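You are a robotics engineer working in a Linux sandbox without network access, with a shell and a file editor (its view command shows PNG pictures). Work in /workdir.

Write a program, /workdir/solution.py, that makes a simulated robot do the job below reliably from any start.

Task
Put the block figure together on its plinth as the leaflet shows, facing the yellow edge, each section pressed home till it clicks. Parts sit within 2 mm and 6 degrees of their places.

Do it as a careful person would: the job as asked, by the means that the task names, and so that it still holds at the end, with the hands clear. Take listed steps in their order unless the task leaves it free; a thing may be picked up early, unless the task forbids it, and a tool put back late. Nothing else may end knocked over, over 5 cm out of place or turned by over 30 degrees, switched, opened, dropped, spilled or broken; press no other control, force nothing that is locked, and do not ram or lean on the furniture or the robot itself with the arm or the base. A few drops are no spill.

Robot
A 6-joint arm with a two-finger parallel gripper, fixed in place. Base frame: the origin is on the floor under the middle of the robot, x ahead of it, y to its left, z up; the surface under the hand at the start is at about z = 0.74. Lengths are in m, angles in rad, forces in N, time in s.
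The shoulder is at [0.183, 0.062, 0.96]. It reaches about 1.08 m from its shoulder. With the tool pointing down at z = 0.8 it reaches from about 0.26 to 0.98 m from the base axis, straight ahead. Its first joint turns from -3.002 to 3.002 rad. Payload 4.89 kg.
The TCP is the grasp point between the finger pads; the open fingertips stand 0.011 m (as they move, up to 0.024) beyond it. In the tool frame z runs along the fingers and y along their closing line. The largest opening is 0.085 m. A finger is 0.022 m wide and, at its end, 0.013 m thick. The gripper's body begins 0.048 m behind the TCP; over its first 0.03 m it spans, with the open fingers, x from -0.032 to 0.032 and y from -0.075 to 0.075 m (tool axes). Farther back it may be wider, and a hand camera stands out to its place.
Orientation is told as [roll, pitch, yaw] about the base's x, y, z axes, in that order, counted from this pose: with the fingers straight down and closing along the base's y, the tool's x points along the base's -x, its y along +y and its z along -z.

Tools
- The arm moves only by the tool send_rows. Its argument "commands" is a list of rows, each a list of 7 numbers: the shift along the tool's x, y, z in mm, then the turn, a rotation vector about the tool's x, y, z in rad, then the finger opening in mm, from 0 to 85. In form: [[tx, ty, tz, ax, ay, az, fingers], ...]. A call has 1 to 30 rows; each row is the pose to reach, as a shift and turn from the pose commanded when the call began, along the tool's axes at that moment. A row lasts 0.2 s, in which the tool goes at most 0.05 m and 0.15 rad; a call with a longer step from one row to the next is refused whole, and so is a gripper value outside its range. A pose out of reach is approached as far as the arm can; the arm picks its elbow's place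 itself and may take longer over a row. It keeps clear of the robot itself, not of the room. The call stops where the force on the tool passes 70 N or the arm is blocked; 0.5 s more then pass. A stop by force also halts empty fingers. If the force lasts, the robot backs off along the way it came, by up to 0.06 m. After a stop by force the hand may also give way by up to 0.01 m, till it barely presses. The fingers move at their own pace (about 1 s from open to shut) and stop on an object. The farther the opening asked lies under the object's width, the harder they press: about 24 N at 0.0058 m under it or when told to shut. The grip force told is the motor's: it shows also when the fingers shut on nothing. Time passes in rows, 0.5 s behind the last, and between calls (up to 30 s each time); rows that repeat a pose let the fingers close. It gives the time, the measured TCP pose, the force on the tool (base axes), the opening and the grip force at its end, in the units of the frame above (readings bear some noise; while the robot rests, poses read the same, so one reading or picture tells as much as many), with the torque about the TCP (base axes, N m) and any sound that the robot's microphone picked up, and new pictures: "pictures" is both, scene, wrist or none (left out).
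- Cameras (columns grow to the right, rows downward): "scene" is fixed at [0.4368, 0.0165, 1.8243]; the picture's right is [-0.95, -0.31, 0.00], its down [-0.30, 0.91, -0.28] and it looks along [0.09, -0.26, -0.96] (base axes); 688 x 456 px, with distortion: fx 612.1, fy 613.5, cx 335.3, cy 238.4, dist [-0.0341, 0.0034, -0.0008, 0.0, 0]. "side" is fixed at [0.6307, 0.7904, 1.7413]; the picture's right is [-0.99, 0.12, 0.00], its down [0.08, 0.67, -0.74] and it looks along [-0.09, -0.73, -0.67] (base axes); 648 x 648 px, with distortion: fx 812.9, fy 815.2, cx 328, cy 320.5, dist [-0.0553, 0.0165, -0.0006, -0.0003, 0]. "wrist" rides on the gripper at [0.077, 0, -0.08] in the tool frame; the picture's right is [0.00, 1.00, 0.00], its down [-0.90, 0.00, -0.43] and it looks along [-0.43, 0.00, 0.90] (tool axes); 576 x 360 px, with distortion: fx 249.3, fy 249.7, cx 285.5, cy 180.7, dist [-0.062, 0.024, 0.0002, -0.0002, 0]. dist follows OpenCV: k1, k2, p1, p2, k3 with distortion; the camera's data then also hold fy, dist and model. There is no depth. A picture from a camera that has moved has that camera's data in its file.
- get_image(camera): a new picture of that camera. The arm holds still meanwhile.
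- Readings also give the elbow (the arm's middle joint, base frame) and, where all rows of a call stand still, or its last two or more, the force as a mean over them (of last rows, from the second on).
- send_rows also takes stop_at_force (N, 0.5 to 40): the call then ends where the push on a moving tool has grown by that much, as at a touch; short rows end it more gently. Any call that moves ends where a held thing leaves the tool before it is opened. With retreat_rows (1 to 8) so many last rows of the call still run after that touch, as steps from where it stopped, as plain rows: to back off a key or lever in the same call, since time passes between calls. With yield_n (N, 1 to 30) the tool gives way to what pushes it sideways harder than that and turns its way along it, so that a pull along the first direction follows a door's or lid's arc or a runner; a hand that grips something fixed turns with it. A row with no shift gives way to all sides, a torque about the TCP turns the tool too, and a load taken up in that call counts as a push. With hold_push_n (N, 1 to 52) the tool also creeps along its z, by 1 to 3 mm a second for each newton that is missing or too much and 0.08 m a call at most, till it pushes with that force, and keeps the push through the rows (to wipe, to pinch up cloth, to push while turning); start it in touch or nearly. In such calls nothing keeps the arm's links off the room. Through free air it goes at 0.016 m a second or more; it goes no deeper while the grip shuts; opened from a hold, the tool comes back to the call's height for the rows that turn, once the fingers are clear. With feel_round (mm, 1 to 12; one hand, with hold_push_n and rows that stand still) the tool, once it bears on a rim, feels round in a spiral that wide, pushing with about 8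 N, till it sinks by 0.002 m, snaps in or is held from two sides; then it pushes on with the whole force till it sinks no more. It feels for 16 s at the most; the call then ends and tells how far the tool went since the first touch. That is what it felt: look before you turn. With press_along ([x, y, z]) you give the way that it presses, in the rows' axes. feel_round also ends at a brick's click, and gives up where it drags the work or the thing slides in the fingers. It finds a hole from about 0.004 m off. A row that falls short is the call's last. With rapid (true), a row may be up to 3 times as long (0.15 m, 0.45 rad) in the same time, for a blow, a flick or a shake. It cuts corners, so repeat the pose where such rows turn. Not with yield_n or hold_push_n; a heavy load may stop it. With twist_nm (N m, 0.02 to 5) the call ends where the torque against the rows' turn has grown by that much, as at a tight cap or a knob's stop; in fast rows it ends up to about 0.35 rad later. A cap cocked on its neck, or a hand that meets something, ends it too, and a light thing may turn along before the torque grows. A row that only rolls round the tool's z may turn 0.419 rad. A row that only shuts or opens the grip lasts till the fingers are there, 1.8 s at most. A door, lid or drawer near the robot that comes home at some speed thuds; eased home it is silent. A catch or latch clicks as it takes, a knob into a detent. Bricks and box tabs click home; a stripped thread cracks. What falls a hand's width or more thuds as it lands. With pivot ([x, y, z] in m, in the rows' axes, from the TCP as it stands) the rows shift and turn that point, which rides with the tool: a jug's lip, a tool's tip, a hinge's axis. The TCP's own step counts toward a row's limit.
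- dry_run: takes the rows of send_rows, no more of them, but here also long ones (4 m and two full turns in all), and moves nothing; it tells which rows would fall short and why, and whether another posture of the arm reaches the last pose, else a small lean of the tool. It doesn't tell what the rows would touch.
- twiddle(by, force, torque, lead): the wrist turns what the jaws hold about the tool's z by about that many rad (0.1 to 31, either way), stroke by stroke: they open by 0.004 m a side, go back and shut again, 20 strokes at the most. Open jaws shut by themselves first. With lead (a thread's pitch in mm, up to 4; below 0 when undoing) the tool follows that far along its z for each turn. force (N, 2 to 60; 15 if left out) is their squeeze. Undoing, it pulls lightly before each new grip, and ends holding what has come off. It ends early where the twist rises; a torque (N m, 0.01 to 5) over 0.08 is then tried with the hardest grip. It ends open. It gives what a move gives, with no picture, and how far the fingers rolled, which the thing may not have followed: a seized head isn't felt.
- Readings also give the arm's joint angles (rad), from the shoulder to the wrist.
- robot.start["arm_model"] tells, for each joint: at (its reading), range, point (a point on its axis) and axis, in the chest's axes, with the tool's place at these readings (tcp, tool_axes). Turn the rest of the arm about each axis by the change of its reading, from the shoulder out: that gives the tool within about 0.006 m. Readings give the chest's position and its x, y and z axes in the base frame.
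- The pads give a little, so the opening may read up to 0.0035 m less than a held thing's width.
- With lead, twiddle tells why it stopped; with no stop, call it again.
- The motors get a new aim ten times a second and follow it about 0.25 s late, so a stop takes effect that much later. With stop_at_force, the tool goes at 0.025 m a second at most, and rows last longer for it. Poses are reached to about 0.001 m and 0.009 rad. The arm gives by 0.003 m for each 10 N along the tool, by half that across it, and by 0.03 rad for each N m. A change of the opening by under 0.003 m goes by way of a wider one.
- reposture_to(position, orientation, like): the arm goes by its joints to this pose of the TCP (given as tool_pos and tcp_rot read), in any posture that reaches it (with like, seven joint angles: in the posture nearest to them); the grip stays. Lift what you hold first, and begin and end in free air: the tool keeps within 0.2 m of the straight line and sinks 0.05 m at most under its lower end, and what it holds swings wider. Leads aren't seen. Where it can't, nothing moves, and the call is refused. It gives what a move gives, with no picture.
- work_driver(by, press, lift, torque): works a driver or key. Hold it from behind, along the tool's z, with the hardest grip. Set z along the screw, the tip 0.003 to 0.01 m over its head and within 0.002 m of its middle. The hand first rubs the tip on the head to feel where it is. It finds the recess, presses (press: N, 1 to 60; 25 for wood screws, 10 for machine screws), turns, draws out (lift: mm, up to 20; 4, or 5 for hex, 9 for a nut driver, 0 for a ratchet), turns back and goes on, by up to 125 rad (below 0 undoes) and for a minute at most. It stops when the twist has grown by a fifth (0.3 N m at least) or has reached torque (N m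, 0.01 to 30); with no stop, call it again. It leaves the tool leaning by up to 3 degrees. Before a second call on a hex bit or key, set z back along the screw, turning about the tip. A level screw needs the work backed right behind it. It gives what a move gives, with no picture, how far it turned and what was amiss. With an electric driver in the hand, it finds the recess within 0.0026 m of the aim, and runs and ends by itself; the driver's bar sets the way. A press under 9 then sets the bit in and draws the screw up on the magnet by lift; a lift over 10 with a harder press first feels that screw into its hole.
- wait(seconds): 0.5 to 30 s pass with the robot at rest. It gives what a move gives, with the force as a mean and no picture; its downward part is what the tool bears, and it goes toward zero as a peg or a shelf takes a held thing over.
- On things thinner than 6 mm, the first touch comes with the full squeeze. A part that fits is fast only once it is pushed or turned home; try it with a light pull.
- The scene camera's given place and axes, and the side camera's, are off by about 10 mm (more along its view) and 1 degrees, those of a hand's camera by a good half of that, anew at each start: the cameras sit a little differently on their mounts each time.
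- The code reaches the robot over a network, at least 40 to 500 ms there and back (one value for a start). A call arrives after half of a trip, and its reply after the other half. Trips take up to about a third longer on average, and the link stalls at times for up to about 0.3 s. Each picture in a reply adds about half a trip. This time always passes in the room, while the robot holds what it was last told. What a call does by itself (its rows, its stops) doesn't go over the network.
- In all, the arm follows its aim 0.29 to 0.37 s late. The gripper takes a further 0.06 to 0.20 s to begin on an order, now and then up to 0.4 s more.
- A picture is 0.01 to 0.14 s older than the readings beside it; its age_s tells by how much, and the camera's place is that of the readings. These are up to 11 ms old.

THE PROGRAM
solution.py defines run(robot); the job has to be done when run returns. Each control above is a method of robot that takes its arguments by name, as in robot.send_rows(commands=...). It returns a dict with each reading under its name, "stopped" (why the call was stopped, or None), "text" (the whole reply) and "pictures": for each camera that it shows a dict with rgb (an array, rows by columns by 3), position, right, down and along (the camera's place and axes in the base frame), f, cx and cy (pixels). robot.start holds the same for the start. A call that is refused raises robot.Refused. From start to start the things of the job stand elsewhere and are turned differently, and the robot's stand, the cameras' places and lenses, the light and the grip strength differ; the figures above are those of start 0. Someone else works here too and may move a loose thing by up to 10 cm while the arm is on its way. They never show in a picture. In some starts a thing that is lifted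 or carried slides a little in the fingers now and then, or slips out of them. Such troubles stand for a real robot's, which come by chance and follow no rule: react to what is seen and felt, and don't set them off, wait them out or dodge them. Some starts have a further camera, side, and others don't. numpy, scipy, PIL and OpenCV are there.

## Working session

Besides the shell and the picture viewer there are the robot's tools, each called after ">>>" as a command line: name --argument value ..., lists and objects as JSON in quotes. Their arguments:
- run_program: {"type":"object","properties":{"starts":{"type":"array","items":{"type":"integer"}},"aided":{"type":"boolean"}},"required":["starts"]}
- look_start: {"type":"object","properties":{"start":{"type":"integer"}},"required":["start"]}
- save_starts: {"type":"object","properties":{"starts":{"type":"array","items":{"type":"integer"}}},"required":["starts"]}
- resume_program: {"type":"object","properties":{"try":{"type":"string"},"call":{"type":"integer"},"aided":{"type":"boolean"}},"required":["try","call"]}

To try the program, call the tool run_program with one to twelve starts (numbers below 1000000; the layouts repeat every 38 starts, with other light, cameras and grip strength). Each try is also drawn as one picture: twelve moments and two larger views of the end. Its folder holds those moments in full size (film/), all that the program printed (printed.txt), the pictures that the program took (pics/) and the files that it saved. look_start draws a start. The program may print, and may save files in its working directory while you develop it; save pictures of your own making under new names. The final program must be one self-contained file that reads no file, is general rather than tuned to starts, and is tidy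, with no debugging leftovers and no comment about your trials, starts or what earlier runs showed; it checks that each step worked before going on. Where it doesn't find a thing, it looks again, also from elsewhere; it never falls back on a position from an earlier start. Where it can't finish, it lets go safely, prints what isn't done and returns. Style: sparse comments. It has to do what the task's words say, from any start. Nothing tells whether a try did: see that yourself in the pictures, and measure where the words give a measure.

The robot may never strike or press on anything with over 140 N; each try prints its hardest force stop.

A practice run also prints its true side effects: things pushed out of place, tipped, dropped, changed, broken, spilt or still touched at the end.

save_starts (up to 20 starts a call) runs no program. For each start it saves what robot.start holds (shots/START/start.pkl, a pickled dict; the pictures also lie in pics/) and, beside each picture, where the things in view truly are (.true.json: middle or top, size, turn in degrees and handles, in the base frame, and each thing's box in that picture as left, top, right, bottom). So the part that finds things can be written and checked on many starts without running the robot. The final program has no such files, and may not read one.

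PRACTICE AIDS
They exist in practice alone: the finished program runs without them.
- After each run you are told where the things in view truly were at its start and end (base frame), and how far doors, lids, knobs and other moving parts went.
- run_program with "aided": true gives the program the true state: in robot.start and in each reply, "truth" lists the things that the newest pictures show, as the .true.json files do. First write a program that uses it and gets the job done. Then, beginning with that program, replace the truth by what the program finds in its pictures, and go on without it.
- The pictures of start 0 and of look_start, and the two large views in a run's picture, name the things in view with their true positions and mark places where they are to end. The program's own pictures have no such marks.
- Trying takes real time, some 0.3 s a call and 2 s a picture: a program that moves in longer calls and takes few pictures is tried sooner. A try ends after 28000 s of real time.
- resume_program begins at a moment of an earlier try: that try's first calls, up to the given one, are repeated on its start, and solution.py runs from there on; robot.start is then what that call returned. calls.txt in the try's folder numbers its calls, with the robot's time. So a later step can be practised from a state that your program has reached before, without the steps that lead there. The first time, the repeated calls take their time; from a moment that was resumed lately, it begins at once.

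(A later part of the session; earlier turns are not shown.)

```bash
cd /workdir && tail -3 tr2.log && ls && wc -l src/*.py && cat src/a_geom.py
```

```text
447 60 0.3309
1456 195 0.2612
auto.py
base0.py
boot.py
dev.py
ds
ex1.py
ex2.py
ex3.py
ex4.py
fits
furn.py
furn0.pkl
label.py
leaf.py
leaf2.py
leaf5.pkl
leaf_t.png
mine.py
mont.py
mounts0.pkl
net0.npy
net1.npy
net2.npy
ov.py
pack.py
pics
runs
scn.py
shots
solution.py
src
start0
t1.py
t2.py
t3.py
tr1.log
tr2.log
train.py
truth.py
v
val
vis.py
   254 src/a_geom.py
   119 src/b_view.py
    31 src/c_net.py
   165 src/d_fit.py
   157 src/e_scene.py
    99 src/f_arm.py
   178 src/g_plan.py
   493 src/x_weights.py
  1496 total
"""Builds the block figure on its plinth, section by section, guided by the wrist camera."""
import base64
import collections
import functools
import itertools
import zlib

import cv2
import numpy as np
from scipy import ndimage
from scipy.spatial import ConvexHull, cKDTree
from scipy.spatial.transform import Rotation

MM = 0.001
DEG = np.pi / 180
TABLE = 0.74
EX, EY, EZ = np.eye(3)
TOOL_DOWN = np.diag([-1.0, 1.0, -1.0])


# ---------------------------------------------------------------- poses

def rot(vector):
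    return Rotation.from_rotvec(vector).as_matrix()


def rotvec(matrix):
    return Rotation.from_matrix(matrix[:3, :3]).as_rotvec()


def pose(place=(0, 0, 0), axes=np.eye(3)):
    T = np.eye(4)
    T[:3, :3], T[:3, 3] = axes, place
    return T


def inv(T):
    return pose(-T[:3, :3].T @ T[:3, 3], T[:3, :3].T)


def apply(T, points):
    return points @ T[:3, :3].T + T[:3, 3]


def shifted(T, by):
    return pose(T[:3, 3] + by, T[:3, :3])


def unit(v):
    return v / np.maximum(np.linalg.norm(v, axis=-1, keepdims=True), 1e-12)


def cross(a, b):
    return np.array([a[1] * b[2] - a[2] * b[1], a[2] * b[0] - a[0] * b[2], a[0] * b[1] - a[1] * b[0]])


def wrap(angle):
    return (angle + np.pi) % (2 * np.pi) - np.pi


def angle_between(A, B):
    return np.arccos(np.clip((np.trace(A[:3, :3].T @ B[:3, :3]) - 1) / 2, -1, 1))


def lean(T):
    return np.arccos(np.clip(T[2, 2], -1, 1))


def blend(A, B, s):
    turn = rot(rotvec(inv(A) @ B) * s)
    return pose(A[:3, 3] + s * (B[:3, 3] - A[:3, 3]), A[:3, :3] @ turn)


def grid(*axes):
    return np.stack(np.meshgrid(*axes, indexing='ij'), -1).reshape(-1, len(axes))


def turn_onto(a, b):
    """The least rotation that takes one unit vector to another."""
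    axis = cross(a, b)
    return rot((unit(axis) if axis @ axis > 1e-12 else EX) * np.arccos(np.clip(a @ b, -1, 1)))


def entry(boxes, origin, rays):
    """Distance along each ray to the first of the boxes (inf if none), and the axis of the face it meets."""
    step = np.moveaxis(1 / np.where(np.abs(rays) < 1e-9, 1e-9, rays), -1, 0).copy()
    best, axis = np.full(rays.shape[:-1], np.inf), np.zeros(rays.shape[:-1], int)
    for box in boxes:
        ends = [[(side[k] - origin[..., k]) * step[k] for side in box] for k in range(3)]
        near, far = [np.minimum(*e) for e in ends], [np.maximum(*e) for e in ends]
        t = np.maximum(np.maximum(near[0], near[1]), near[2])
        hit = (t < np.minimum(np.minimum(far[0], far[1]), np.minimum(far[2], best))) & (t > 0)
        best, axis = np.where(hit, t, best), np.where(hit, np.where(t == near[0], 0, 1 + (t != near[1])), axis)
    return best, axis


def box_distance(boxes, points):
    """Distance from each point to the nearest of the boxes, below 0 inside."""
    out = np.abs(points[:, None] - boxes.mean(1)) - (boxes[:, 1] - boxes[:, 0]) / 2
    return (np.sqrt(np.sum(np.maximum(out, 0) ** 2, -1)) + np.minimum(out.max(-1), 0)).min(1)


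# ---------------------------------------------------------------- the kit

OTHER, BLACK, YELLOW, RED, WHITE, PEG, BASE, FELT, PAPER, CLOTH = range(10)
FACES = np.array([1, 3, 3, 3, 3, 2, 2, 1, 1, 1])
FIRST = np.cumsum(FACES) - FACES
COLOUR = np.repeat(np.arange(len(FACES)), FACES)
PEG_HEIGHT = 9.6


def face_class(colour, axis, sign):
    """Pixel class of a face: its colour and, for the bricks, whether it is a top, a side or an underside."""
    return FIRST[colour] + np.minimum(np.where(axis == 2, 1 - sign, 1).astype(int), FACES[colour] - 1)


def block(colour, width, depth, z0, z1, x=0, y=0):
    return colour, np.array([[x - width / 2, y - depth / 2, z0], [x + width / 2, y + depth / 2, z1]]) * MM


def pair(colour, width, depth, z0, z1, x, y=0):
    return [block(colour, width, depth, z0, z1, s * x, y) for s in (-1, 1)]


def peg(width, depth, z, x=0):
    return block(PEG, width, depth, z, z + PEG_HEIGHT, x)


class Shape:
    """A section made of blocks: x to the right, y to its back, z up from the middle of its socket."""

    def __init__(self, solids, paint=(), turns=1):
        self.boxes = np.array([box for _, box in solids])
        self.low, self.high = self.boxes[:, 0].min(0), self.boxes[:, 1].max(0)
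        self.centre = (self.low + self.high) / 2
        self.radius = np.linalg.norm(self.high - self.low) / 2
        self.corners = np.concatenate([grid(*box.T) for box in self.boxes])
        self.twins = [pose(axes=rot(EZ * 2 * np.pi * k / turns)) for k in range(turns)]
        blocks = [*solids, *paint]
        self.cuts = [np.unique(np.round([box[:, k] for _, box in blocks], 6)) for k in range(3)]
        self.cells = np.full([len(c) + 1 for c in self.cuts], -1)
        for colour, box in blocks:
            self.cells[tuple(slice(*np.searchsorted(c, box[:, k] + 1e-5)) for k, c in enumerate(self.cuts))] = colour
        self._sample()

    def colour_at(self, points):
        return self.cells[tuple(np.searchsorted(c, points[..., k]) for k, c in enumerate(self.cuts))]

    def _sample(self):
        """Spreads points over the faces, and along the lines where a face or its colour ends."""
        faces, edges = [], []
        spacing = np.clip(self.radius / 6, 4 * MM, 8 * MM) if self.radius < 0.1 else 0.025
        for cell in np.argwhere(self.cells >= 0):
            colour = self.cells[tuple(cell)]
            low, high = np.array([c[i - 1:i + 1] for c, i in zip(self.cuts, cell)]).T

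            def spread(fixed, pitch):
                counts = [1 if k in fixed else max(1, round((high[k] - low[k]) / pitch)) for k in range(3)]
                return grid(*[[(high if fixed[k] > 0 else low)[k]] if k in fixed
                              else low[k] + (high[k] - low[k]) * (np.arange(n) + 0.5) / n for k, n in enumerate(counts)])

            for axis, sign in itertools.product(range(3), (-1, 1)):
                normal = sign * np.eye(3, dtype=int)[axis]
                if self.cells[tuple(cell + normal)] >= 0:
                    continue
                kind = face_class(colour, axis, sign)
                points = spread({axis: sign}, spacing)
                area = np.prod(np.delete(high - low, axis)) / len(points)
                faces += [[*p, *normal, area, kind] for p in points]
                for across, side in itertools.product(set(range(3)) - {axis}, (-1, 1)):
                    out = side * np.eye(3, dtype=int)[across]
                    if self.cells[tuple(cell + out)] != colour or self.cells[tuple(cell + out + normal)] >= 0:
                        if high[3 - axis - across] - low[3 - axis - across] > 1.5 * MM:
                            edges += [[*p, *normal, *out, kind] for p in spread({axis: sign, across: side}, spacing / 1.6)]
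        faces, edges = np.array(faces), np.array(edges)
        self.points, self.normals, self.areas, self.kinds = faces[:, :3], faces[:, 3:6], faces[:, 6], faces[:, 7].astype(int)
        self.edge_points, self.edge_normals, self.edge_outward = edges[:, :3], edges[:, 3:6], edges[:, 6:9]
        self.edge_kinds = edges[:, 9].astype(int)

    def cast(self, origin, rays):
        """Distance and pixel class where rays, in the shape's frame, meet it."""
        distance, axis = entry(self.boxes, origin, rays)
        hit = np.isfinite(distance)
        kinds = np.zeros(distance.shape, int)
        d, axis = rays[hit], axis[hit]
        sign = -np.sign(d[np.arange(len(d)), axis])
        colour = self.colour_at(origin + d * distance[hit, None] - np.eye(3)[axis] * sign[:, None] * 2e-5)
        kinds[hit] = np.where(colour >= 0, face_class(colour, axis, sign), 0)
        return np.where(kinds > 0, distance, np.inf), kinds

    def skin(self):
        return np.unique(np.round(np.concatenate([self.points, self.edge_points, self.corners]), 5), axis=0)

    def rests(self):
        """The turns in which the shape can lie on a table, the upright one first."""
        inside = grid(*[np.arange(a + MM, b, 2 * MM) for a, b in zip(self.low, self.high)])
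        mass = inside[self.colour_at(inside) >= 0].mean(0)
        planes = ConvexHull(self.corners).equations
        found = [-EZ]
        for *down, offset in planes:
            down = np.array(down)
            foot = mass - down * (mass @ down + offset)
            known = any((S[:3, :3] @ down) @ other > 0.99 for other in found for S in self.twins)
            if not known and (planes[:, :3] @ foot + planes[:, 3]).max() < 1e-5:
                found.append(down)
        return sorted((turn_onto(down, -EZ) for down in found), key=lambda R: -R[2, 2])

    def standing(self, turn, place, level):
        """The pose with this turn that has the shape's middle over a place and its lowest point at a level."""
        origin = -turn @ self.centre + [*place[:2], 0]
        return pose([*origin[:2], level - (self.corners @ turn[2]).min()], turn)

    def middle(self, T):
        return apply(T, self.centre)

    def gap(self, A, B):
        """How far apart two poses are, as distance and angle, the shape's symmetry allowed for."""
        return np.linalg.norm(self.middle(A) - self.middle(B)), min(angle_between(A @ S, B) for S in self.twins)


def leg(colour):
    return Shape([block(colour, 32, 48, 0, 12, y=-8), block(BLACK, 32, 32, 12, 36), peg(15, 15, 36)],
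                 [block(colour, 32, 32, 12, 18)])


def arm(colour, side):
    return Shape([block(BLACK, 32, 32, 0, 18), block(colour, 32, 32, 18, 42, 8 * side), peg(15, 7, 42, 8 * side)],
                 [block(BLACK, 32, 32, 18, 24, 8 * side)])


def hand(colour):
    return Shape([block(colour, 32, 24, 0, 18), *pair(colour, 8, 24, 18, 30, 12)], turns=2)


MAT = Shape([block(FELT, 640, 310, 7, 8)], turns=2)
LEAFLET = Shape([block(PAPER, 420, 1, 0, 302)])
PLINTH = Shape([block(BASE, 128, 92, 0, 2.5), block(BASE, 139.4, 104.2, 2.5, 17.5), block(WHITE, 112, 80, 17.5, 24),
                peg(15, 15, 24, -24), peg(15, 15, 24, 24)], [block(YELLOW, 112, 8, 17.5, 24, y=-36)])
HIP = Shape([block(BLACK, 80, 32, 0, 18), block(BLACK, 64, 48, 0, 18), peg(31, 15, 18)],
            [block(YELLOW, 16, 8, 6, 18, y=-20)])
BELLY = Shape([block(YELLOW, 80, 32, 0, 18), block(YELLOW, 64, 48, 0, 18), peg(47, 15, 18)],
              [*pair(BLACK, 16, 8, 6, 12, 16, -20), *pair(BLACK, 16, 8, 6, 12, 16, 20)], turns=2)
CHEST = Shape([block(BLACK, 160, 32, 0, 24), block(BLACK, 64, 48, 0, 24), *(peg(15, 15, 24, x) for x in (-64, 0, 64))],
              pair(YELLOW, 16, 8, 12, 24, 16, -20))
NECK = Shape([block(YELLOW, 48, 32, 0, 18), peg(31, 15, 18)], turns=2)
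SNOUT = Shape([block(BLACK, 64, 32, 0, 18), block(BLACK, 48, 48, 0, 18), block(WHITE, 32, 16, 0, 18, y=-24), peg(47, 15, 18)],
              [block(BLACK, 16, 8, 12, 18, y=-28)])
BROW = Shape([block(BLACK, 80, 32, 0, 24), block(BLACK, 96, 32, 12, 24), block(BLACK, 64, 48, 0, 24),
              peg(15, 15, 24), peg(7, 7, 24, -36), peg(7, 7, 24, 36)],
             pair(YELLOW, 16, 8, 6, 18, 16, -20))
CROWN = Shape([block(YELLOW, 32, 32, 0, 18), *pair(YELLOW, 8, 8, 18, 24, 12, -12), *pair(YELLOW, 8, 8, 18, 24, 12, 12)], turns=4)
EAR = Shape([block(BLACK, 24, 24, 0, 24)], [block(YELLOW, 24, 8, 12, 24), block(YELLOW, 8, 24, 12, 24)], turns=4)
```

```bash
cd /workdir && cat src/b_view.py src/c_net.py src/d_fit.py
```

```text
# ---------------------------------------------------------------- the gripper

def tip_reach(opening):
    """How far the fingertips stand beyond the TCP; the fingers swing on an arc."""
    return np.sqrt(0.05715 ** 2 - (opening / 2 - 0.006) ** 2) - 0.033


def finger_boxes(opening):
    half, tip = opening / 2, tip_reach(opening)
    right = np.array([[[-0.011, half, tip - 0.040], [0.011, half + 0.0135, tip]],
                      [[-0.014, half + 0.001, tip - 0.052], [0.014, half + 0.019, tip - 0.039]],
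                      [[-0.014, half + 0.010, tip - 0.064], [0.014, half + 0.035, tip - 0.046]],
                      [[-0.020, half / 2, -0.075], [0.020, half + 0.018, tip - 0.056]],
                      [[-0.014, 0.052, -0.075], [0.014, 0.075, -0.048]]])
    return np.concatenate([right, np.sort(right * [1, -1, 1], axis=1)])


# ---------------------------------------------------------------- pictures

class View:
    """A picture with its camera. `mount` is the shared correction of the camera's given pose."""

    def __init__(self, picture, mount, tool=None, opening=0.0):
        self.rgb, self.mount, self.tool, self.opening = picture['rgb'], mount, tool, opening
        u, _, vt = np.linalg.svd(np.array([picture['right'], picture['down'], picture['along']], float).T)
        self.given = pose(picture['position'], u @ vt)
        self.focal = np.array([picture['f'], picture.get('fy', picture['f'])])
        self.middle = np.array([picture['cx'], picture['cy']])
        self.dist = np.array(picture.get('dist', np.zeros(5)), float)
        self.size = np.array(self.rgb.shape[1::-1])

    def evidence(self):
        """Support for each pixel class, 0 to 255; the right colour on another face counts in part."""
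        alike = 0.65 * (COLOUR[:, None] == COLOUR) + 0.35 * np.eye(len(COLOUR))
        return (classify(self.rgb) @ (255 * alike).astype(np.float32)).astype(np.uint8)

    def support(self, pixels, kinds):
        at = np.clip((pixels - 0.5) / 2, 0, self.size // 2 - 1.001)
        (x, y), (a, b) = np.moveaxis(at.astype(int), -1, 0), np.moveaxis(at % 1, -1, 0)
        e = self.evidence
        return ((e[y, x, kinds] * (1 - a) + e[y, x + 1, kinds] * a) * (1 - b)
                + (e[y + 1, x, kinds] * (1 - a) + e[y + 1, x + 1, kinds] * a) * b) / 255

    @property
    def camera(self):
        return self.given @ self.mount

    @property
    def eye(self):
        return self.camera[:3, 3]

    def _bend(self, x, y):
        k1, k2, p1, p2, k3 = self.dist
        r = np.minimum(x * x + y * y, 3.0)
        gain = 1 + r * (k1 + r * (k2 + r * k3))
        return x * gain + 2 * p1 * x * y + p2 * (r + 2 * x * x), y * gain + p1 * (r + 2 * y * y) + 2 * p2 * x * y

    def pixels(self, local):
        """Pixels of points in the camera's frame; those behind it land far outside."""
        z = np.maximum(local[..., 2], 1e-4)
        return np.stack(self._bend(local[..., 0] / z, local[..., 1] / z), -1) * self.focal + self.middle

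    def project(self, points):
        return self.pixels(apply(inv(self.camera), points))

    def rays(self, pixels):
        aim = (pixels - self.middle) / self.focal
        flat = aim.copy()
        for _ in range(4):
            flat += aim - np.stack(self._bend(flat[..., 0], flat[..., 1]), -1)
        return unit(np.concatenate([flat, np.ones_like(flat[..., :1])], -1)) @ self.camera[:3, :3].T

    def inside(self, pixels, margin=0):
        return ((pixels >= margin) & (pixels <= self.size - 1 - margin)).all(-1)

    def shows(self, points, margin=0):
        return self.inside(self.project(points), margin) & np.isinf(self.finger_distance(unit(points - self.eye)))

    def finger_distance(self, rays, margin=1.5 * MM):
        if self.tool is None:
            return np.full(rays.shape[:-1], np.inf)
        back = inv(self.tool)
        grown = finger_boxes(self.opening) + np.array([[-margin], [margin]])
        return entry(grown, apply(back, self.eye), rays @ back[:3, :3].T)[0]

    def trace(self, things, rays):
        """Distance, pixel class and index of the first of the things, each a (shape, pose), that rays meet."""
        distance, eye = np.full(len(rays), np.inf), self.eye
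        kinds, owner = np.zeros(len(rays), int), np.full(len(rays), -1)
        for i, (shape, T) in enumerate(things):
            to = shape.middle(T) - eye
            near = np.flatnonzero(rays @ to > np.sqrt(max(to @ to - shape.radius ** 2, 0)) - 1e-4)
            if len(near):
                d, k = shape.cast(apply(inv(T), eye), rays[near] @ T[:3, :3])
                first = d < distance[near]
                distance[near[first]], kinds[near[first]], owner[near[first]] = d[first], k[first], i
        return distance, kinds, owner

    def outline(self, shape, T, others=()):
        """The visible edge points of a shape: place in it, pixel, outward way in the picture and the two classes."""
        world = apply(T, shape.edge_points)
        sight = unit(world - self.eye)
        pixels = self.project(world)
        keep = (np.sum(sight * (shape.edge_normals @ T[:3, :3].T), 1) < -0.12) & self.inside(pixels, 3)
        local, world, pixels, kinds = shape.edge_points[keep], world[keep], pixels[keep], shape.edge_kinds[keep]
        outward = shape.edge_outward[keep] @ T[:3, :3].T
        along = unit(self.project(world + np.cross(outward, shape.edge_normals[keep] @ T[:3, :3].T) * 1e-4) - pixels)
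        way = along[:, ::-1] * [1, -1]
        way *= np.sign(np.sum(way * (self.project(world + outward * 1e-4) - pixels), 1))[:, None]
        rays = self.rays(np.concatenate([pixels - 1.2 * way, pixels + 1.5 * way]))
        distance, seen, owner = (a.reshape(2, -1) for a in self.trace([(shape, T), *others], rays))
        reach = np.linalg.norm(world - self.eye, axis=1)
        covered = (self.finger_distance(rays).reshape(2, -1) < reach - 4 * MM).any(0)
        keep = ((seen[0] == kinds) & (owner[0] == 0) & (np.abs(distance[0] - reach) < 0.04 * reach) & ~covered
                & (seen[1] != kinds) & (distance[1] > 0.96 * reach))
        return local[keep], pixels[keep], way[keep], kinds[keep], seen[1][keep]


@functools.lru_cache(None)
def network():
    numbers = np.frombuffer(zlib.decompress(base64.b85decode(WEIGHTS)), np.int8).astype(np.float32)
    ends = np.cumsum([rows * columns for rows, columns, _ in LAYERS])
    return [part.reshape(rows, columns) * np.float32(step) for part, (rows, columns, step) in zip(np.split(numbers, ends), LAYERS)]


def convolve(x, layer):
    height, width, depth = x.shape
    if len(layer) > depth + 1:
        x = np.lib.stride_tricks.sliding_window_view(np.pad(x, ((1, 1), (1, 1), (0, 0))), (3, 3, depth))
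    return (x.reshape(height * width, -1) @ layer[:-1] + layer[-1]).reshape(height, width, -1)


def classify(rgb):
    """Chance of each pixel class, at half the picture's size, from a small U-shaped network."""
    height, width = rgb.shape[:2]
    x = np.sqrt(np.pad(rgb, ((0, -height % 16), (0, -width % 16), (0, 0)), 'edge') / np.float32(255)) * 4 - np.float32(2.6)
    layers, levels = iter(network()), []
    for _ in range(4):
        x = np.concatenate([x[i::2, j::2] for i in (0, 1) for j in (0, 1)], -1)
        for _ in range(2):
            x = np.maximum(convolve(x, next(layers)), 0)
        levels.append(x)
    for level in levels[-2::-1]:
        x = np.maximum(convolve(x.repeat(2, 0).repeat(2, 1) + level, next(layers)), 0)
    x = convolve(x, next(layers))[:height // 2, :width // 2]
    x = np.exp(x - x.max(-1, keepdims=True))
    return x / x.sum(-1, keepdims=True)


# ---------------------------------------------------------------- fitting shapes to pictures

FREE = np.array([0.02, 0.02, 0.02, 0.4, 0.4, 0.4])
FLAT = np.array([0.02, 0.02, 0.0001, 0.001, 0.001, 0.4])
MOUNT = np.array([0.006, 0.006, 0.008, 0.012, 0.012, 0.012])


class Body:
    """A shape at a pose, with the shapes fixed on it; `slack` is how freely a fit may move it along and about `axes`."""

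    def __init__(self, shape, T=None, slack=FREE, axes=np.eye(3), riders=()):
        self.shape, self.pose, self.slack, self.axes, self.riders = shape, T, slack, axes, list(riders)

    @property
    def middle(self):
        return self.shape.middle(self.pose)

    @property
    def pieces(self):
        return [] if self.pose is None else [(self.shape, self.pose)] + [(s, self.pose @ T) for s, T in self.riders]


def pieces_of(bodies, but=None):
    return [piece for body in bodies if body is not but for piece in body.pieces]


def find_edges(view, body, others, window):
    """Looks across the body's outline for the change of class: points on it, pixels found, ways and strengths."""
    pieces, found = body.pieces, []
    for i, (shape, T) in enumerate(pieces):
        to = shape.middle(T) - view.eye
        if to @ view.camera[:3, 2] > 0.5 * np.linalg.norm(to) - shape.radius:
            local, *rest = view.outline(shape, T, pieces[:i] + pieces[i + 1:] + others)
            found.append((apply(T, local), *rest))
    if not any(len(f[0]) for f in found):
        return None
    points, pixels, way, inner, outer = map(np.concatenate, zip(*found))
    steps = np.arange(-window - 2, window + 3)
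    line = pixels[:, None] + way[:, None] * steps[:, None]
    own = view.support(line, inner[:, None])
    backdrop = (COLOUR[outer] == OTHER) | (COLOUR[outer] >= FELT)
    contrast = own - np.where(backdrop[:, None], 1 - own, view.support(line, outer[:, None]))
    fall = (contrast[:, :-5] + contrast[:, 1:-4] + contrast[:, 2:-3] - contrast[:, 3:-2] - contrast[:, 4:-1] - contrast[:, 5:]) / 5
    at = steps[2:-3] + 0.5
    best, rows = (fall * np.exp(-0.5 * (at / window) ** 2)).argmax(1), np.arange(len(fall))
    before, after = contrast[rows, best + 2], contrast[rows, best + 3]
    offset = at[best] + np.clip(before / np.maximum(before - after, 0.02) - 0.5, -1, 1)
    return points, pixels + way * offset[:, None], way, np.clip(fall[rows, best], 0, 1), offset


def refine(views, bodies, others=(), windows=(6, 4, 3), calibrate=False):
    """Moves the bodies, and on request the views' shared camera mount, till their outlines lie on the pictures' edges."""
    anchors, mount = [body.pose for body in bodies], views[0].mount
    for window in windows:
        seen = []
        for view, (i, body) in itertools.product(views, enumerate(bodies)):
            edges = find_edges(view, body, pieces_of(bodies, body) + list(others), window)
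            if edges is not None:
                seen.append((view, i, apply(inv(body.pose), edges[0]), *edges[1:4]))
        for _ in range(3):
            H, g = np.zeros((6 * len(bodies) + 6,) * 2), np.zeros(6 * len(bodies) + 6)
            for view, i, local, pixels, way, strength in seen:
                camera, world = view.camera, apply(bodies[i].pose, local)
                p = apply(inv(camera), world)
                error = np.sum((view.pixels(p) - pixels) * way, 1)
                a = way * view.focal / p[:, 2:]
                a = np.c_[a, -np.sum(a * p[:, :2], 1) / p[:, 2]]
                b = a @ camera[:3, :3].T
                J = np.c_[b, np.cross(world - bodies[i].middle, b), -a, -np.cross(p, a)]
                weighted = J.T * (strength ** 2 / (1 + (3 * error / window) ** 2) / 3)
                at = np.r_[6 * i:6 * i + 6, -6:0]
                H[np.ix_(at, at)] += weighted @ J
                g[at] += weighted @ error
            for i, (body, anchor) in enumerate(zip(bodies, anchors)):
                J = np.kron(np.eye(2), body.axes.T) / body.slack[:, None]
                H[6 * i:6 * i + 6, 6 * i:6 * i + 6] += J.T @ J
                g[6 * i:6 * i + 6] += J.T @ J @ np.r_[body.middle - body.shape.middle(anchor), rotvec(body.pose @ inv(anchor))]
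            H[-6:, -6:] += np.diag(1 / MOUNT ** 2)
            g[-6:] += np.r_[mount[:3, 3], rotvec(mount)] / MOUNT ** 2
            n = len(g) if calibrate else len(g) - 6
            steps = -np.linalg.solve(H[:n, :n], g[:n]).reshape(-1, 6)
            for body, step in zip(bodies, steps):
                body.pose = pose(body.middle + step[:3], rot(step[3:])) @ shifted(body.pose, -body.middle)
            if calibrate:
                mount[:] = mount @ pose(steps[-1, :3], rot(steps[-1, 3:]))


def coverage(view, shape, T, others=()):
    """The area of a shape that a picture should show, and that area weighted by agreement from -1 to 1."""
    corners = view.project(apply(T, shape.corners))
    low, high = np.maximum(corners.min(0), 0), np.minimum(corners.max(0), view.size - 1)
    if (high - low).min() < 3:
        return np.zeros(2)
    step = max(1.5, np.sqrt(np.prod(high - low) / 1200))
    pixels = grid(*[np.arange(a, b, step) for a, b in zip(low, high)])
    rays = view.rays(pixels)
    distance, kinds, owner = view.trace([(shape, T), *others], rays)
    mine = (owner == 0) & (view.finger_distance(rays) > distance)
    area = (step * distance[mine] / view.focal[0]) ** 2 * (rays[mine] @ view.camera[:3, 2]) ** 3
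    return np.array([area.sum(), area @ (2 * view.support(pixels[mine], kinds[mine]) - 1)])


def judge(views, body, others=()):
    """How well the pictures bear a body out, from about 0 to 1, and how many whole views of it they amount to."""
    pieces, others = body.pieces, list(others)
    area, agreed = sum(coverage(view, *piece, pieces[:i] + pieces[i + 1:] + others)
                       for view in views for i, piece in enumerate(pieces))
    edges = [e for e in (find_edges(view, body, others, 3) for view in views) if e is not None]
    if area <= 0 or not edges:
        return 0.0, 0.0
    strength, offset = (np.concatenate([e[k] for e in edges]) for k in (3, 4))
    sharp = np.sum(strength * np.exp(-0.5 * (offset / 1.3) ** 2)) / np.sum(np.maximum(strength, 0.35))
    return 0.6 * agreed / area + 0.4 * sharp, area / sum(shape.areas.sum() / 4 for shape, _ in pieces)


class Clues:
    """A view's evidence from -1 to 1 that neither the fingers nor the known things account for."""
    RIM = 40

    def __init__(self, view, known=()):
        self.view = view
        height, width = view.evidence.shape[:2]
        rays = view.rays(grid(np.arange(0, height, 2), np.arange(0, width, 2))[:, ::-1] * 2 + 1.5)

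        def mask(hit):
            return cv2.dilate(hit.reshape((height + 1) // 2, -1).repeat(2, 0).repeat(2, 1).astype(np.uint8), None)[:height, :width] > 0

        values = view.evidence / np.float32(127.5) - 1
        values[mask(view.trace(known, rays)[2] >= 0)] = -0.25
        values[mask(np.isfinite(view.finger_distance(rays)))] = 0
        self.values = np.pad(values, ((self.RIM,) * 2, (self.RIM,) * 2, (0, 0)))

    def index(self, points):
        at = np.rint((self.view.project(points) - 0.5) / 2) + self.RIM
        x, y = np.moveaxis(np.clip(at, self.RIM // 2, np.array(self.values.shape[1::-1]) - self.RIM // 2 - 1).astype(int), -1, 0)
        return (y * self.values.shape[1] + x) * len(COLOUR)

    def at(self, points):
        return self.values.ravel()[self.index(points)[..., None] + np.arange(len(COLOUR))]

    def match(self, shape, poses, shifts):
        """Agreeing area for each of the poses under each of some small shifts."""
        eye = self.view.eye
        origins = np.einsum('ki,kij->kj', eye - poses[:, :3, 3], poses[:, :3, :3])
        sight = shape.points - origins[:, None]
        k, n = np.nonzero(np.sum(sight * shape.normals, -1) < 0)
        sight = sight[k, n]
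        weight = -shape.areas[n] * np.sum(unit(sight) * shape.normals[n], 1) * (entry(shape.boxes, origins[k], sight)[0] > 0.999)
        world = np.einsum('nij,nj->ni', poses[k, :3, :3], shape.points[n]) + poses[k, :3, 3]
        spot = world.mean(0)
        dx, dy = np.clip(np.rint((self.view.project(spot + shifts) - self.view.project(spot)) / 2), -self.RIM // 2, self.RIM // 2).astype(int).T
        found = self.values.ravel()[(self.index(world) + shape.kinds[n])[:, None] + (dy * self.values.shape[1] + dx) * len(COLOUR)]
        return np.add.reduceat(found * weight[:, None].astype(np.float32), np.searchsorted(k, np.arange(len(poses))))


def home_in(clues, shape, place, start, spread):
    """Coarse-to-fine search over the three numbers from which `place` makes a pose."""
    best, steps = np.array(start, float), grid(*[np.linspace(-1, 1, 5)] * 3) * spread
    for shrink in 0.6 ** np.arange(7):
        poses = np.array([place(*p) for p in best + steps * shrink])
        scores = sum(c.match(shape, poses, np.zeros((1, 3)))[:, 0] for c in clues)
        best = best + shrink * steps[scores.argmax()]
    return place(*best), scores.max() / shape.areas.sum() * 2
```

```bash
cd /workdir && cat src/e_scene.py src/f_arm.py
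```

```text
# ---------------------------------------------------------------- what stands on the table

MAT_TOP = TABLE + MAT.high[2]
SURE, LIKELY = 0.68, 0.5


class Part(Body):
    """A section with its place in the plinth's frame; `views` are the pictures that show it where it lies now."""

    def __init__(self, name, shape, x, z):
        super().__init__(shape)
        self.name, self.goal, self.views = name, pose(np.array([x, 0, z]) * MM), []


def leaflet_steps():
    return [[Part('white-booted leg', leg(WHITE), -24, 24), Part('red-booted leg', leg(RED), 24, 24)],
            [Part('hip section', HIP, 0, 60)], [Part('belly section', BELLY, 0, 78)], [Part('chest section', CHEST, 0, 96)],
            [Part('neck section', NECK, 0, 120)], [Part('snout section', SNOUT, 0, 138)], [Part('brow section', BROW, 0, 156)],
            [Part('left ear', EAR, -36, 180), Part('right ear', EAR, 36, 180), Part('little crown', CROWN, 0, 180)],
            [Part('white-sleeved arm', arm(WHITE, -1), -64, 120), Part('red-sleeved arm', arm(RED, 1), 64, 120)],
            [Part('white hand', hand(WHITE), -72, 162), Part('red hand', hand(RED), 72, 162)]]


@functools.lru_cache(None)
def search_turns(shape):
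    step = np.clip(0.5 / shape.radius, 8, 20) * DEG
    turns = []
    for rest in shape.rests:
        same = sum((rest @ S[:3, :3])[2] @ rest[2] > 0.99 for S in shape.twins)
        turns += [rot(EZ * a) @ rest for a in np.linspace(0, 2 * np.pi / same, round(2 * np.pi / same / step), endpoint=False)]
    return turns


@functools.lru_cache(None)
def colour_areas(shape):
    """The most of each colour that the shape can show from above."""
    return np.max([np.bincount(COLOUR[shape.kinds], shape.areas * np.maximum(shape.normals @ R[2], 0.15), len(FACES))
                   for R in shape.rests], 0)


class Scene:
    def __init__(self):
        self.steps = leaflet_steps()
        self.loose = sorted((part for step in self.steps for part in step), key=lambda part: -part.shape.areas.sum())
        self.figure = Body(PLINTH)
        self.mat, self.leaflet = Body(MAT, slack=FLAT), Body(LEAFLET, slack=FLAT * [1, 1, 10, 10, 10, 1])
        self.cloth = np.zeros((0, 3))

    def pieces(self, but=None):
        return pieces_of([self.figure, *self.loose], but)

    def mat_margin(self, points):
        """How far inside the mat's edge points lie."""
        return (MAT.high[:2] - np.abs(apply(inv(self.mat.pose), points)[..., :2])).min(-1)

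    def ground(self, points, margin=0.0):
        return np.where(self.mat_margin(points) > -margin, MAT_TOP, TABLE)

    def find_mat(self, views):
        clues = [Clues(view) for view in views]
        cells = grid(np.arange(-0.4, 1.2, 0.02), np.arange(-1.0, 1.0, 0.02), [MAT_TOP])
        felt = sum(c.at(cells)[:, FIRST[FELT]] for c in clues).reshape(80, -1)
        kit = sum(np.maximum(c.at(cells)[:, 1:FIRST[FELT]].max(1), 0) for c in clues).reshape(80, -1)
        start = cells[(ndimage.gaussian_filter(np.maximum(felt, 0), 5) * ndimage.gaussian_filter(kit, 8)).argmax()]
        found = [home_in(clues, MAT, lambda x, y, a: pose([x, y, TABLE], rot(EZ * a)), [*start[:2], a], [0.1, 0.1, 0.5])
                 for a in np.arange(3) * np.pi / 3]
        self.mat.pose, score = max(found, key=lambda f: f[1])
        if self.mat.pose[:3, 1] @ self.mat.middle < 0:
            self.mat.pose = self.mat.pose @ MAT.twins[1]
        return score > 0.1

    def find_leaflet(self, views):
        def place(x, y, a):
            return self.mat.pose @ pose([x, y, 0.0055], rot(EZ * a) @ rot(-EX * 30 * DEG))

        self.leaflet.pose, _ = home_in([Clues(view) for view in views], LEAFLET, place, [0, 0.22, 0], [0.16, 0.06, 0.2])
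        refine(views, [self.leaflet], self.pieces(), (10, 6, 4))

    def find_cloth(self, views):
        """Keeps the space that every picture shows as cloth."""
        cells = apply(self.mat.pose, grid(np.arange(-0.56, 0.56, 0.01), np.arange(-0.2, 0.36, 0.01), np.arange(0.005, 0.12, 0.01)))
        cells = cells[self.mat_margin(cells) < 0]
        votes = np.array([np.where(view.shows(cells), view.support(view.project(cells), FIRST[CLOTH]), np.nan) for view in views])
        self.cloth = cells[((votes > 0.5).sum(0) >= 2) & ((votes < 0.5).sum(0) <= (votes > 0.5).sum(0) // 6)]

    def settle(self, views, body, others, windows=(6, 4, 3)):
        """Fits a body freely, then lays it flat if it is nearly so."""
        body.slack = FREE
        refine(views, [body], others, windows)
        up = body.pose[2, :3]
        rest = max((R @ S[:3, :3] for R in body.shape.rests for S in body.shape.twins), key=lambda R: R[2] @ up)[2]
        corners = apply(body.pose, body.shape.corners)
        low = corners[corners[:, 2] < corners[:, 2].min() + 5 * MM]
        flat = body.shape.standing(body.pose[:3, :3] @ turn_onto(rest, up), body.middle, self.ground(low).max())
        distance, angle = body.shape.gap(flat, body.pose)
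        if distance < 3 * MM and angle < (3 * MM / body.shape.radius if np.ptp(self.ground(low)) == 0 else 0.7 * MM / body.shape.radius):
            body.pose, body.slack = flat, FLAT
            refine(views, [body], others, windows[-1:])

    def spots(self, shape, clues, count):
        """The places where the unexplained colours best add up to the shape's."""
        xs, ys = np.arange(-0.56, 0.56, 0.005), np.arange(-0.27, 0.33, 0.005)
        cells = apply(self.mat.pose, grid(xs, ys, [0.024]))
        total, weights = 0, 1e-3
        for c in clues:
            values = c.at(cells)
            weight = unit(cells - c.view.eye)[:, 2:] ** 6 * values.any(1, keepdims=True)
            total, weights = total + weight * np.maximum(np.maximum.reduceat(values, FIRST, 1), 0), weights + weight
        spread = 0.55 * shape.radius
        shares = (total / weights)[:, BLACK:FELT].reshape(len(xs), len(ys), -1)
        amounts = ndimage.gaussian_filter(shares, (spread / 0.005,) * 2 + (0,)) * 2 * np.pi * spread ** 2
        wanted = colour_areas(shape)[BLACK:FELT]
        score = np.sum(np.sqrt(np.minimum(amounts, wanted) * wanted) - 0.3 * np.maximum(amounts - wanted, 0), -1) / wanted.sum()
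        peaks = np.flatnonzero((score == ndimage.maximum_filter(score, 5)) & (score > 0.15))
        return cells[peaks[np.argsort(-score.ravel()[peaks])[:count]]]

    def guesses(self, shape, clues, spot, levels):
        """The best distinct resting poses near a spot, each with a score that compares between spots."""
        clues = [c for c in clues if c.view.shows(spot[None], 5)[0]]
        clues = sorted(clues, key=lambda c: np.linalg.norm(c.view.eye - spot))[:4]
        if not clues:
            return []
        span = np.linspace(-1, 1, 9) * (0.25 * shape.radius + 7 * MM)
        shifts = grid(span, span, [0])
        poses = np.array([shape.standing(R, spot, level) for level in levels for R in search_turns(shape)])
        scores = sum(c.match(shape, poses, shifts) for c in clues) / (len(clues) + 0.5) / shape.areas.sum() * 4
        found = []
        for k in np.argsort(-scores.max(1))[:40]:
            T = shifted(poses[k], shifts[scores[k].argmax()])
            if all(shape.gap(T, other)[1] > 50 * DEG for _, other in found):
                found.append((scores[k].max(), T))
        return found

    def seek(self, body, views, spots=None, tries=4, raised=(0.0,)):
        """Searches the pictures for a body, at the given spots or anywhere; returns how sure the best fit is."""
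        shape, others = body.shape, self.pieces(body)
        clues = [Clues(view, others) for view in views]
        guesses = [g for spot in (self.spots(shape, clues, 4) if spots is None else spots)
                   for g in self.guesses(shape, clues, spot, self.ground(spot, 0.01) + np.array(raised))]
        guesses = sorted(guesses, key=lambda g: -g[0])
        starts = [T for score, T in guesses[:tries] if score > max(0.6 * guesses[0][0], 0.05)]
        results = []
        for T in starts if spots is None or body.pose is None else [body.pose, *starts]:
            trial = Body(shape, T, riders=body.riders)
            near = sorted((v for v in views if v.shows(trial.middle[None], -10)[0]), key=lambda v: np.linalg.norm(v.eye - trial.middle))[:4]
            if near:
                self.settle(near, trial, others, (8, 5, 3, 3))
                quality, amount = judge(views, trial, others)
                results.append((quality * amount / (amount + 0.1), trial))
        if not results:
            return 0.0
        quality, best = max(results, key=lambda r: r[0])
        if quality > LIKELY:
            body.pose, body.slack = best.pose, best.slack
        return quality


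# ---------------------------------------------------------------- the arm

class Trouble(Exception):
    """A step did not go as planned."""


class Arm:
    def __init__(self, robot):
        self.robot, self.state = robot, robot.start
        self.opening = self.width
        self.heard = ''
        model = robot.start['arm_model']
        base, shoulder, _, elbow, pitch, roll, _ = np.array(model['point'])
        side = np.array(model['axis'][1])
        self.base = base + robot.start['chest position']
        self.upper, self.fore = (np.linalg.norm(np.cross(link, side)) for link in (elbow - shoulder, pitch - elbow))
        self.offset, self.wrist_width = (roll - base) @ side, (roll - pitch) @ side
        self.wrist = abs((model['tcp'] - roll) @ model['axis'][5])
        self.hand = (model['tcp'] - roll) @ model['axis'][6]
        self.roll_limit = model['range'][6][1] - 0.08

    @property
    def tool(self):
        return pose(self.state['tool_pos'], Rotation.from_euler('xyz', self.state['tcp_rot']).as_matrix() @ TOOL_DOWN)

    @property
    def width(self):
        return self.state['gripper_width']

    def posture(self, T, loose=False):
        """First and last joint angle and the middles of the wrist's housings; None where the pose is out of reach."""
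        along = T[:3, 2]
        centre = T[:3, 3] - self.hand * along - self.base
        if np.hypot(*centre[:2]) < 0.28:
            return None
        swing = np.arctan2(centre[1], centre[0]) - np.arcsin(self.offset / np.hypot(*centre[:2]))
        side = np.array([-np.sin(swing), np.cos(swing), 0])
        back = unit(cross(side, along))
        roll = np.arctan2(cross(back, T[:3, 0]) @ along, back @ T[:3, 0])
        pitch = centre + self.wrist * back
        span = np.linalg.norm(cross(pitch, side))
        if span > (0.996 if loose else 0.988) * (self.upper + self.fore):
            return None
        if not loose and (span < 0.25 or abs(side @ along) > 0.9 or abs(roll) > self.roll_limit):
            return None
        end = pitch - self.wrist_width * side
        return swing, roll, self.base + [centre, pitch, (pitch + end) / 2, end]

    def reaches(self, *poses):
        return all(self.posture(T) is not None for T in poses)

    def _take(self, reply):
        self.state = reply
        self.heard += str(reply.get('heard') or '')
        return reply['stopped']

    def follow(self, poses, **options):
        """Goes through the poses, one a row; returns why the arm stopped short, if it did."""
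        poses = list(poses)
        while poses:
            steps = [inv(self.tool) @ T for T in poses[:30]]
            steps = list(itertools.takewhile(lambda T: angle_between(T, np.eye(4)) < 2.6, steps))
            rows = [[*map(float, T[:3, 3] / MM), *map(float, rotvec(T)), float(self.opening / MM)] for T in steps]
            stopped = self._take(self.robot.send_rows(commands=rows, **options))
            if stopped:
                return stopped
            del poses[:len(rows)]

    def line(self, goal, step=0.02, **options):
        start = self.tool
        count = int(max(np.linalg.norm(goal[:3, 3] - start[:3, 3]) / step, angle_between(start, goal) / 0.1)) + 1
        return self.follow([blend(start, goal, k / count) for k in range(1, count + 1)], **options)

    def align(self, goal):
        """Goes to a nearby pose and takes out what the arm falls short by."""
        for _ in range(3):
            error = inv(self.tool) @ goal
            if np.linalg.norm(error[:3, 3]) < 0.4 * MM and angle_between(self.tool, goal) < 0.006:
                return
            if self.line(goal):
                raise Trouble('the hand was stopped')
        if np.linalg.norm(goal[:3, 3] - self.tool[:3, 3]) > 3 * MM:
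            raise Trouble('the arm falls short')

    def stay(self, rows=1, **options):
        return self._take(self.robot.send_rows(commands=[[0.0] * 6 + [float(self.opening / MM)]] * rows, **options))

    def grip(self, opening):
        self.opening = opening
        self.stay(2)

    def push(self, direction, force, **options):
        along = [float(a) for a in direction @ self.tool[:3, :3]]
        return self.stay(5, hold_push_n=force, press_along=along, **options)

    def picture(self, camera):
        return self.robot.get_image(camera=camera)['pictures'][camera]
```

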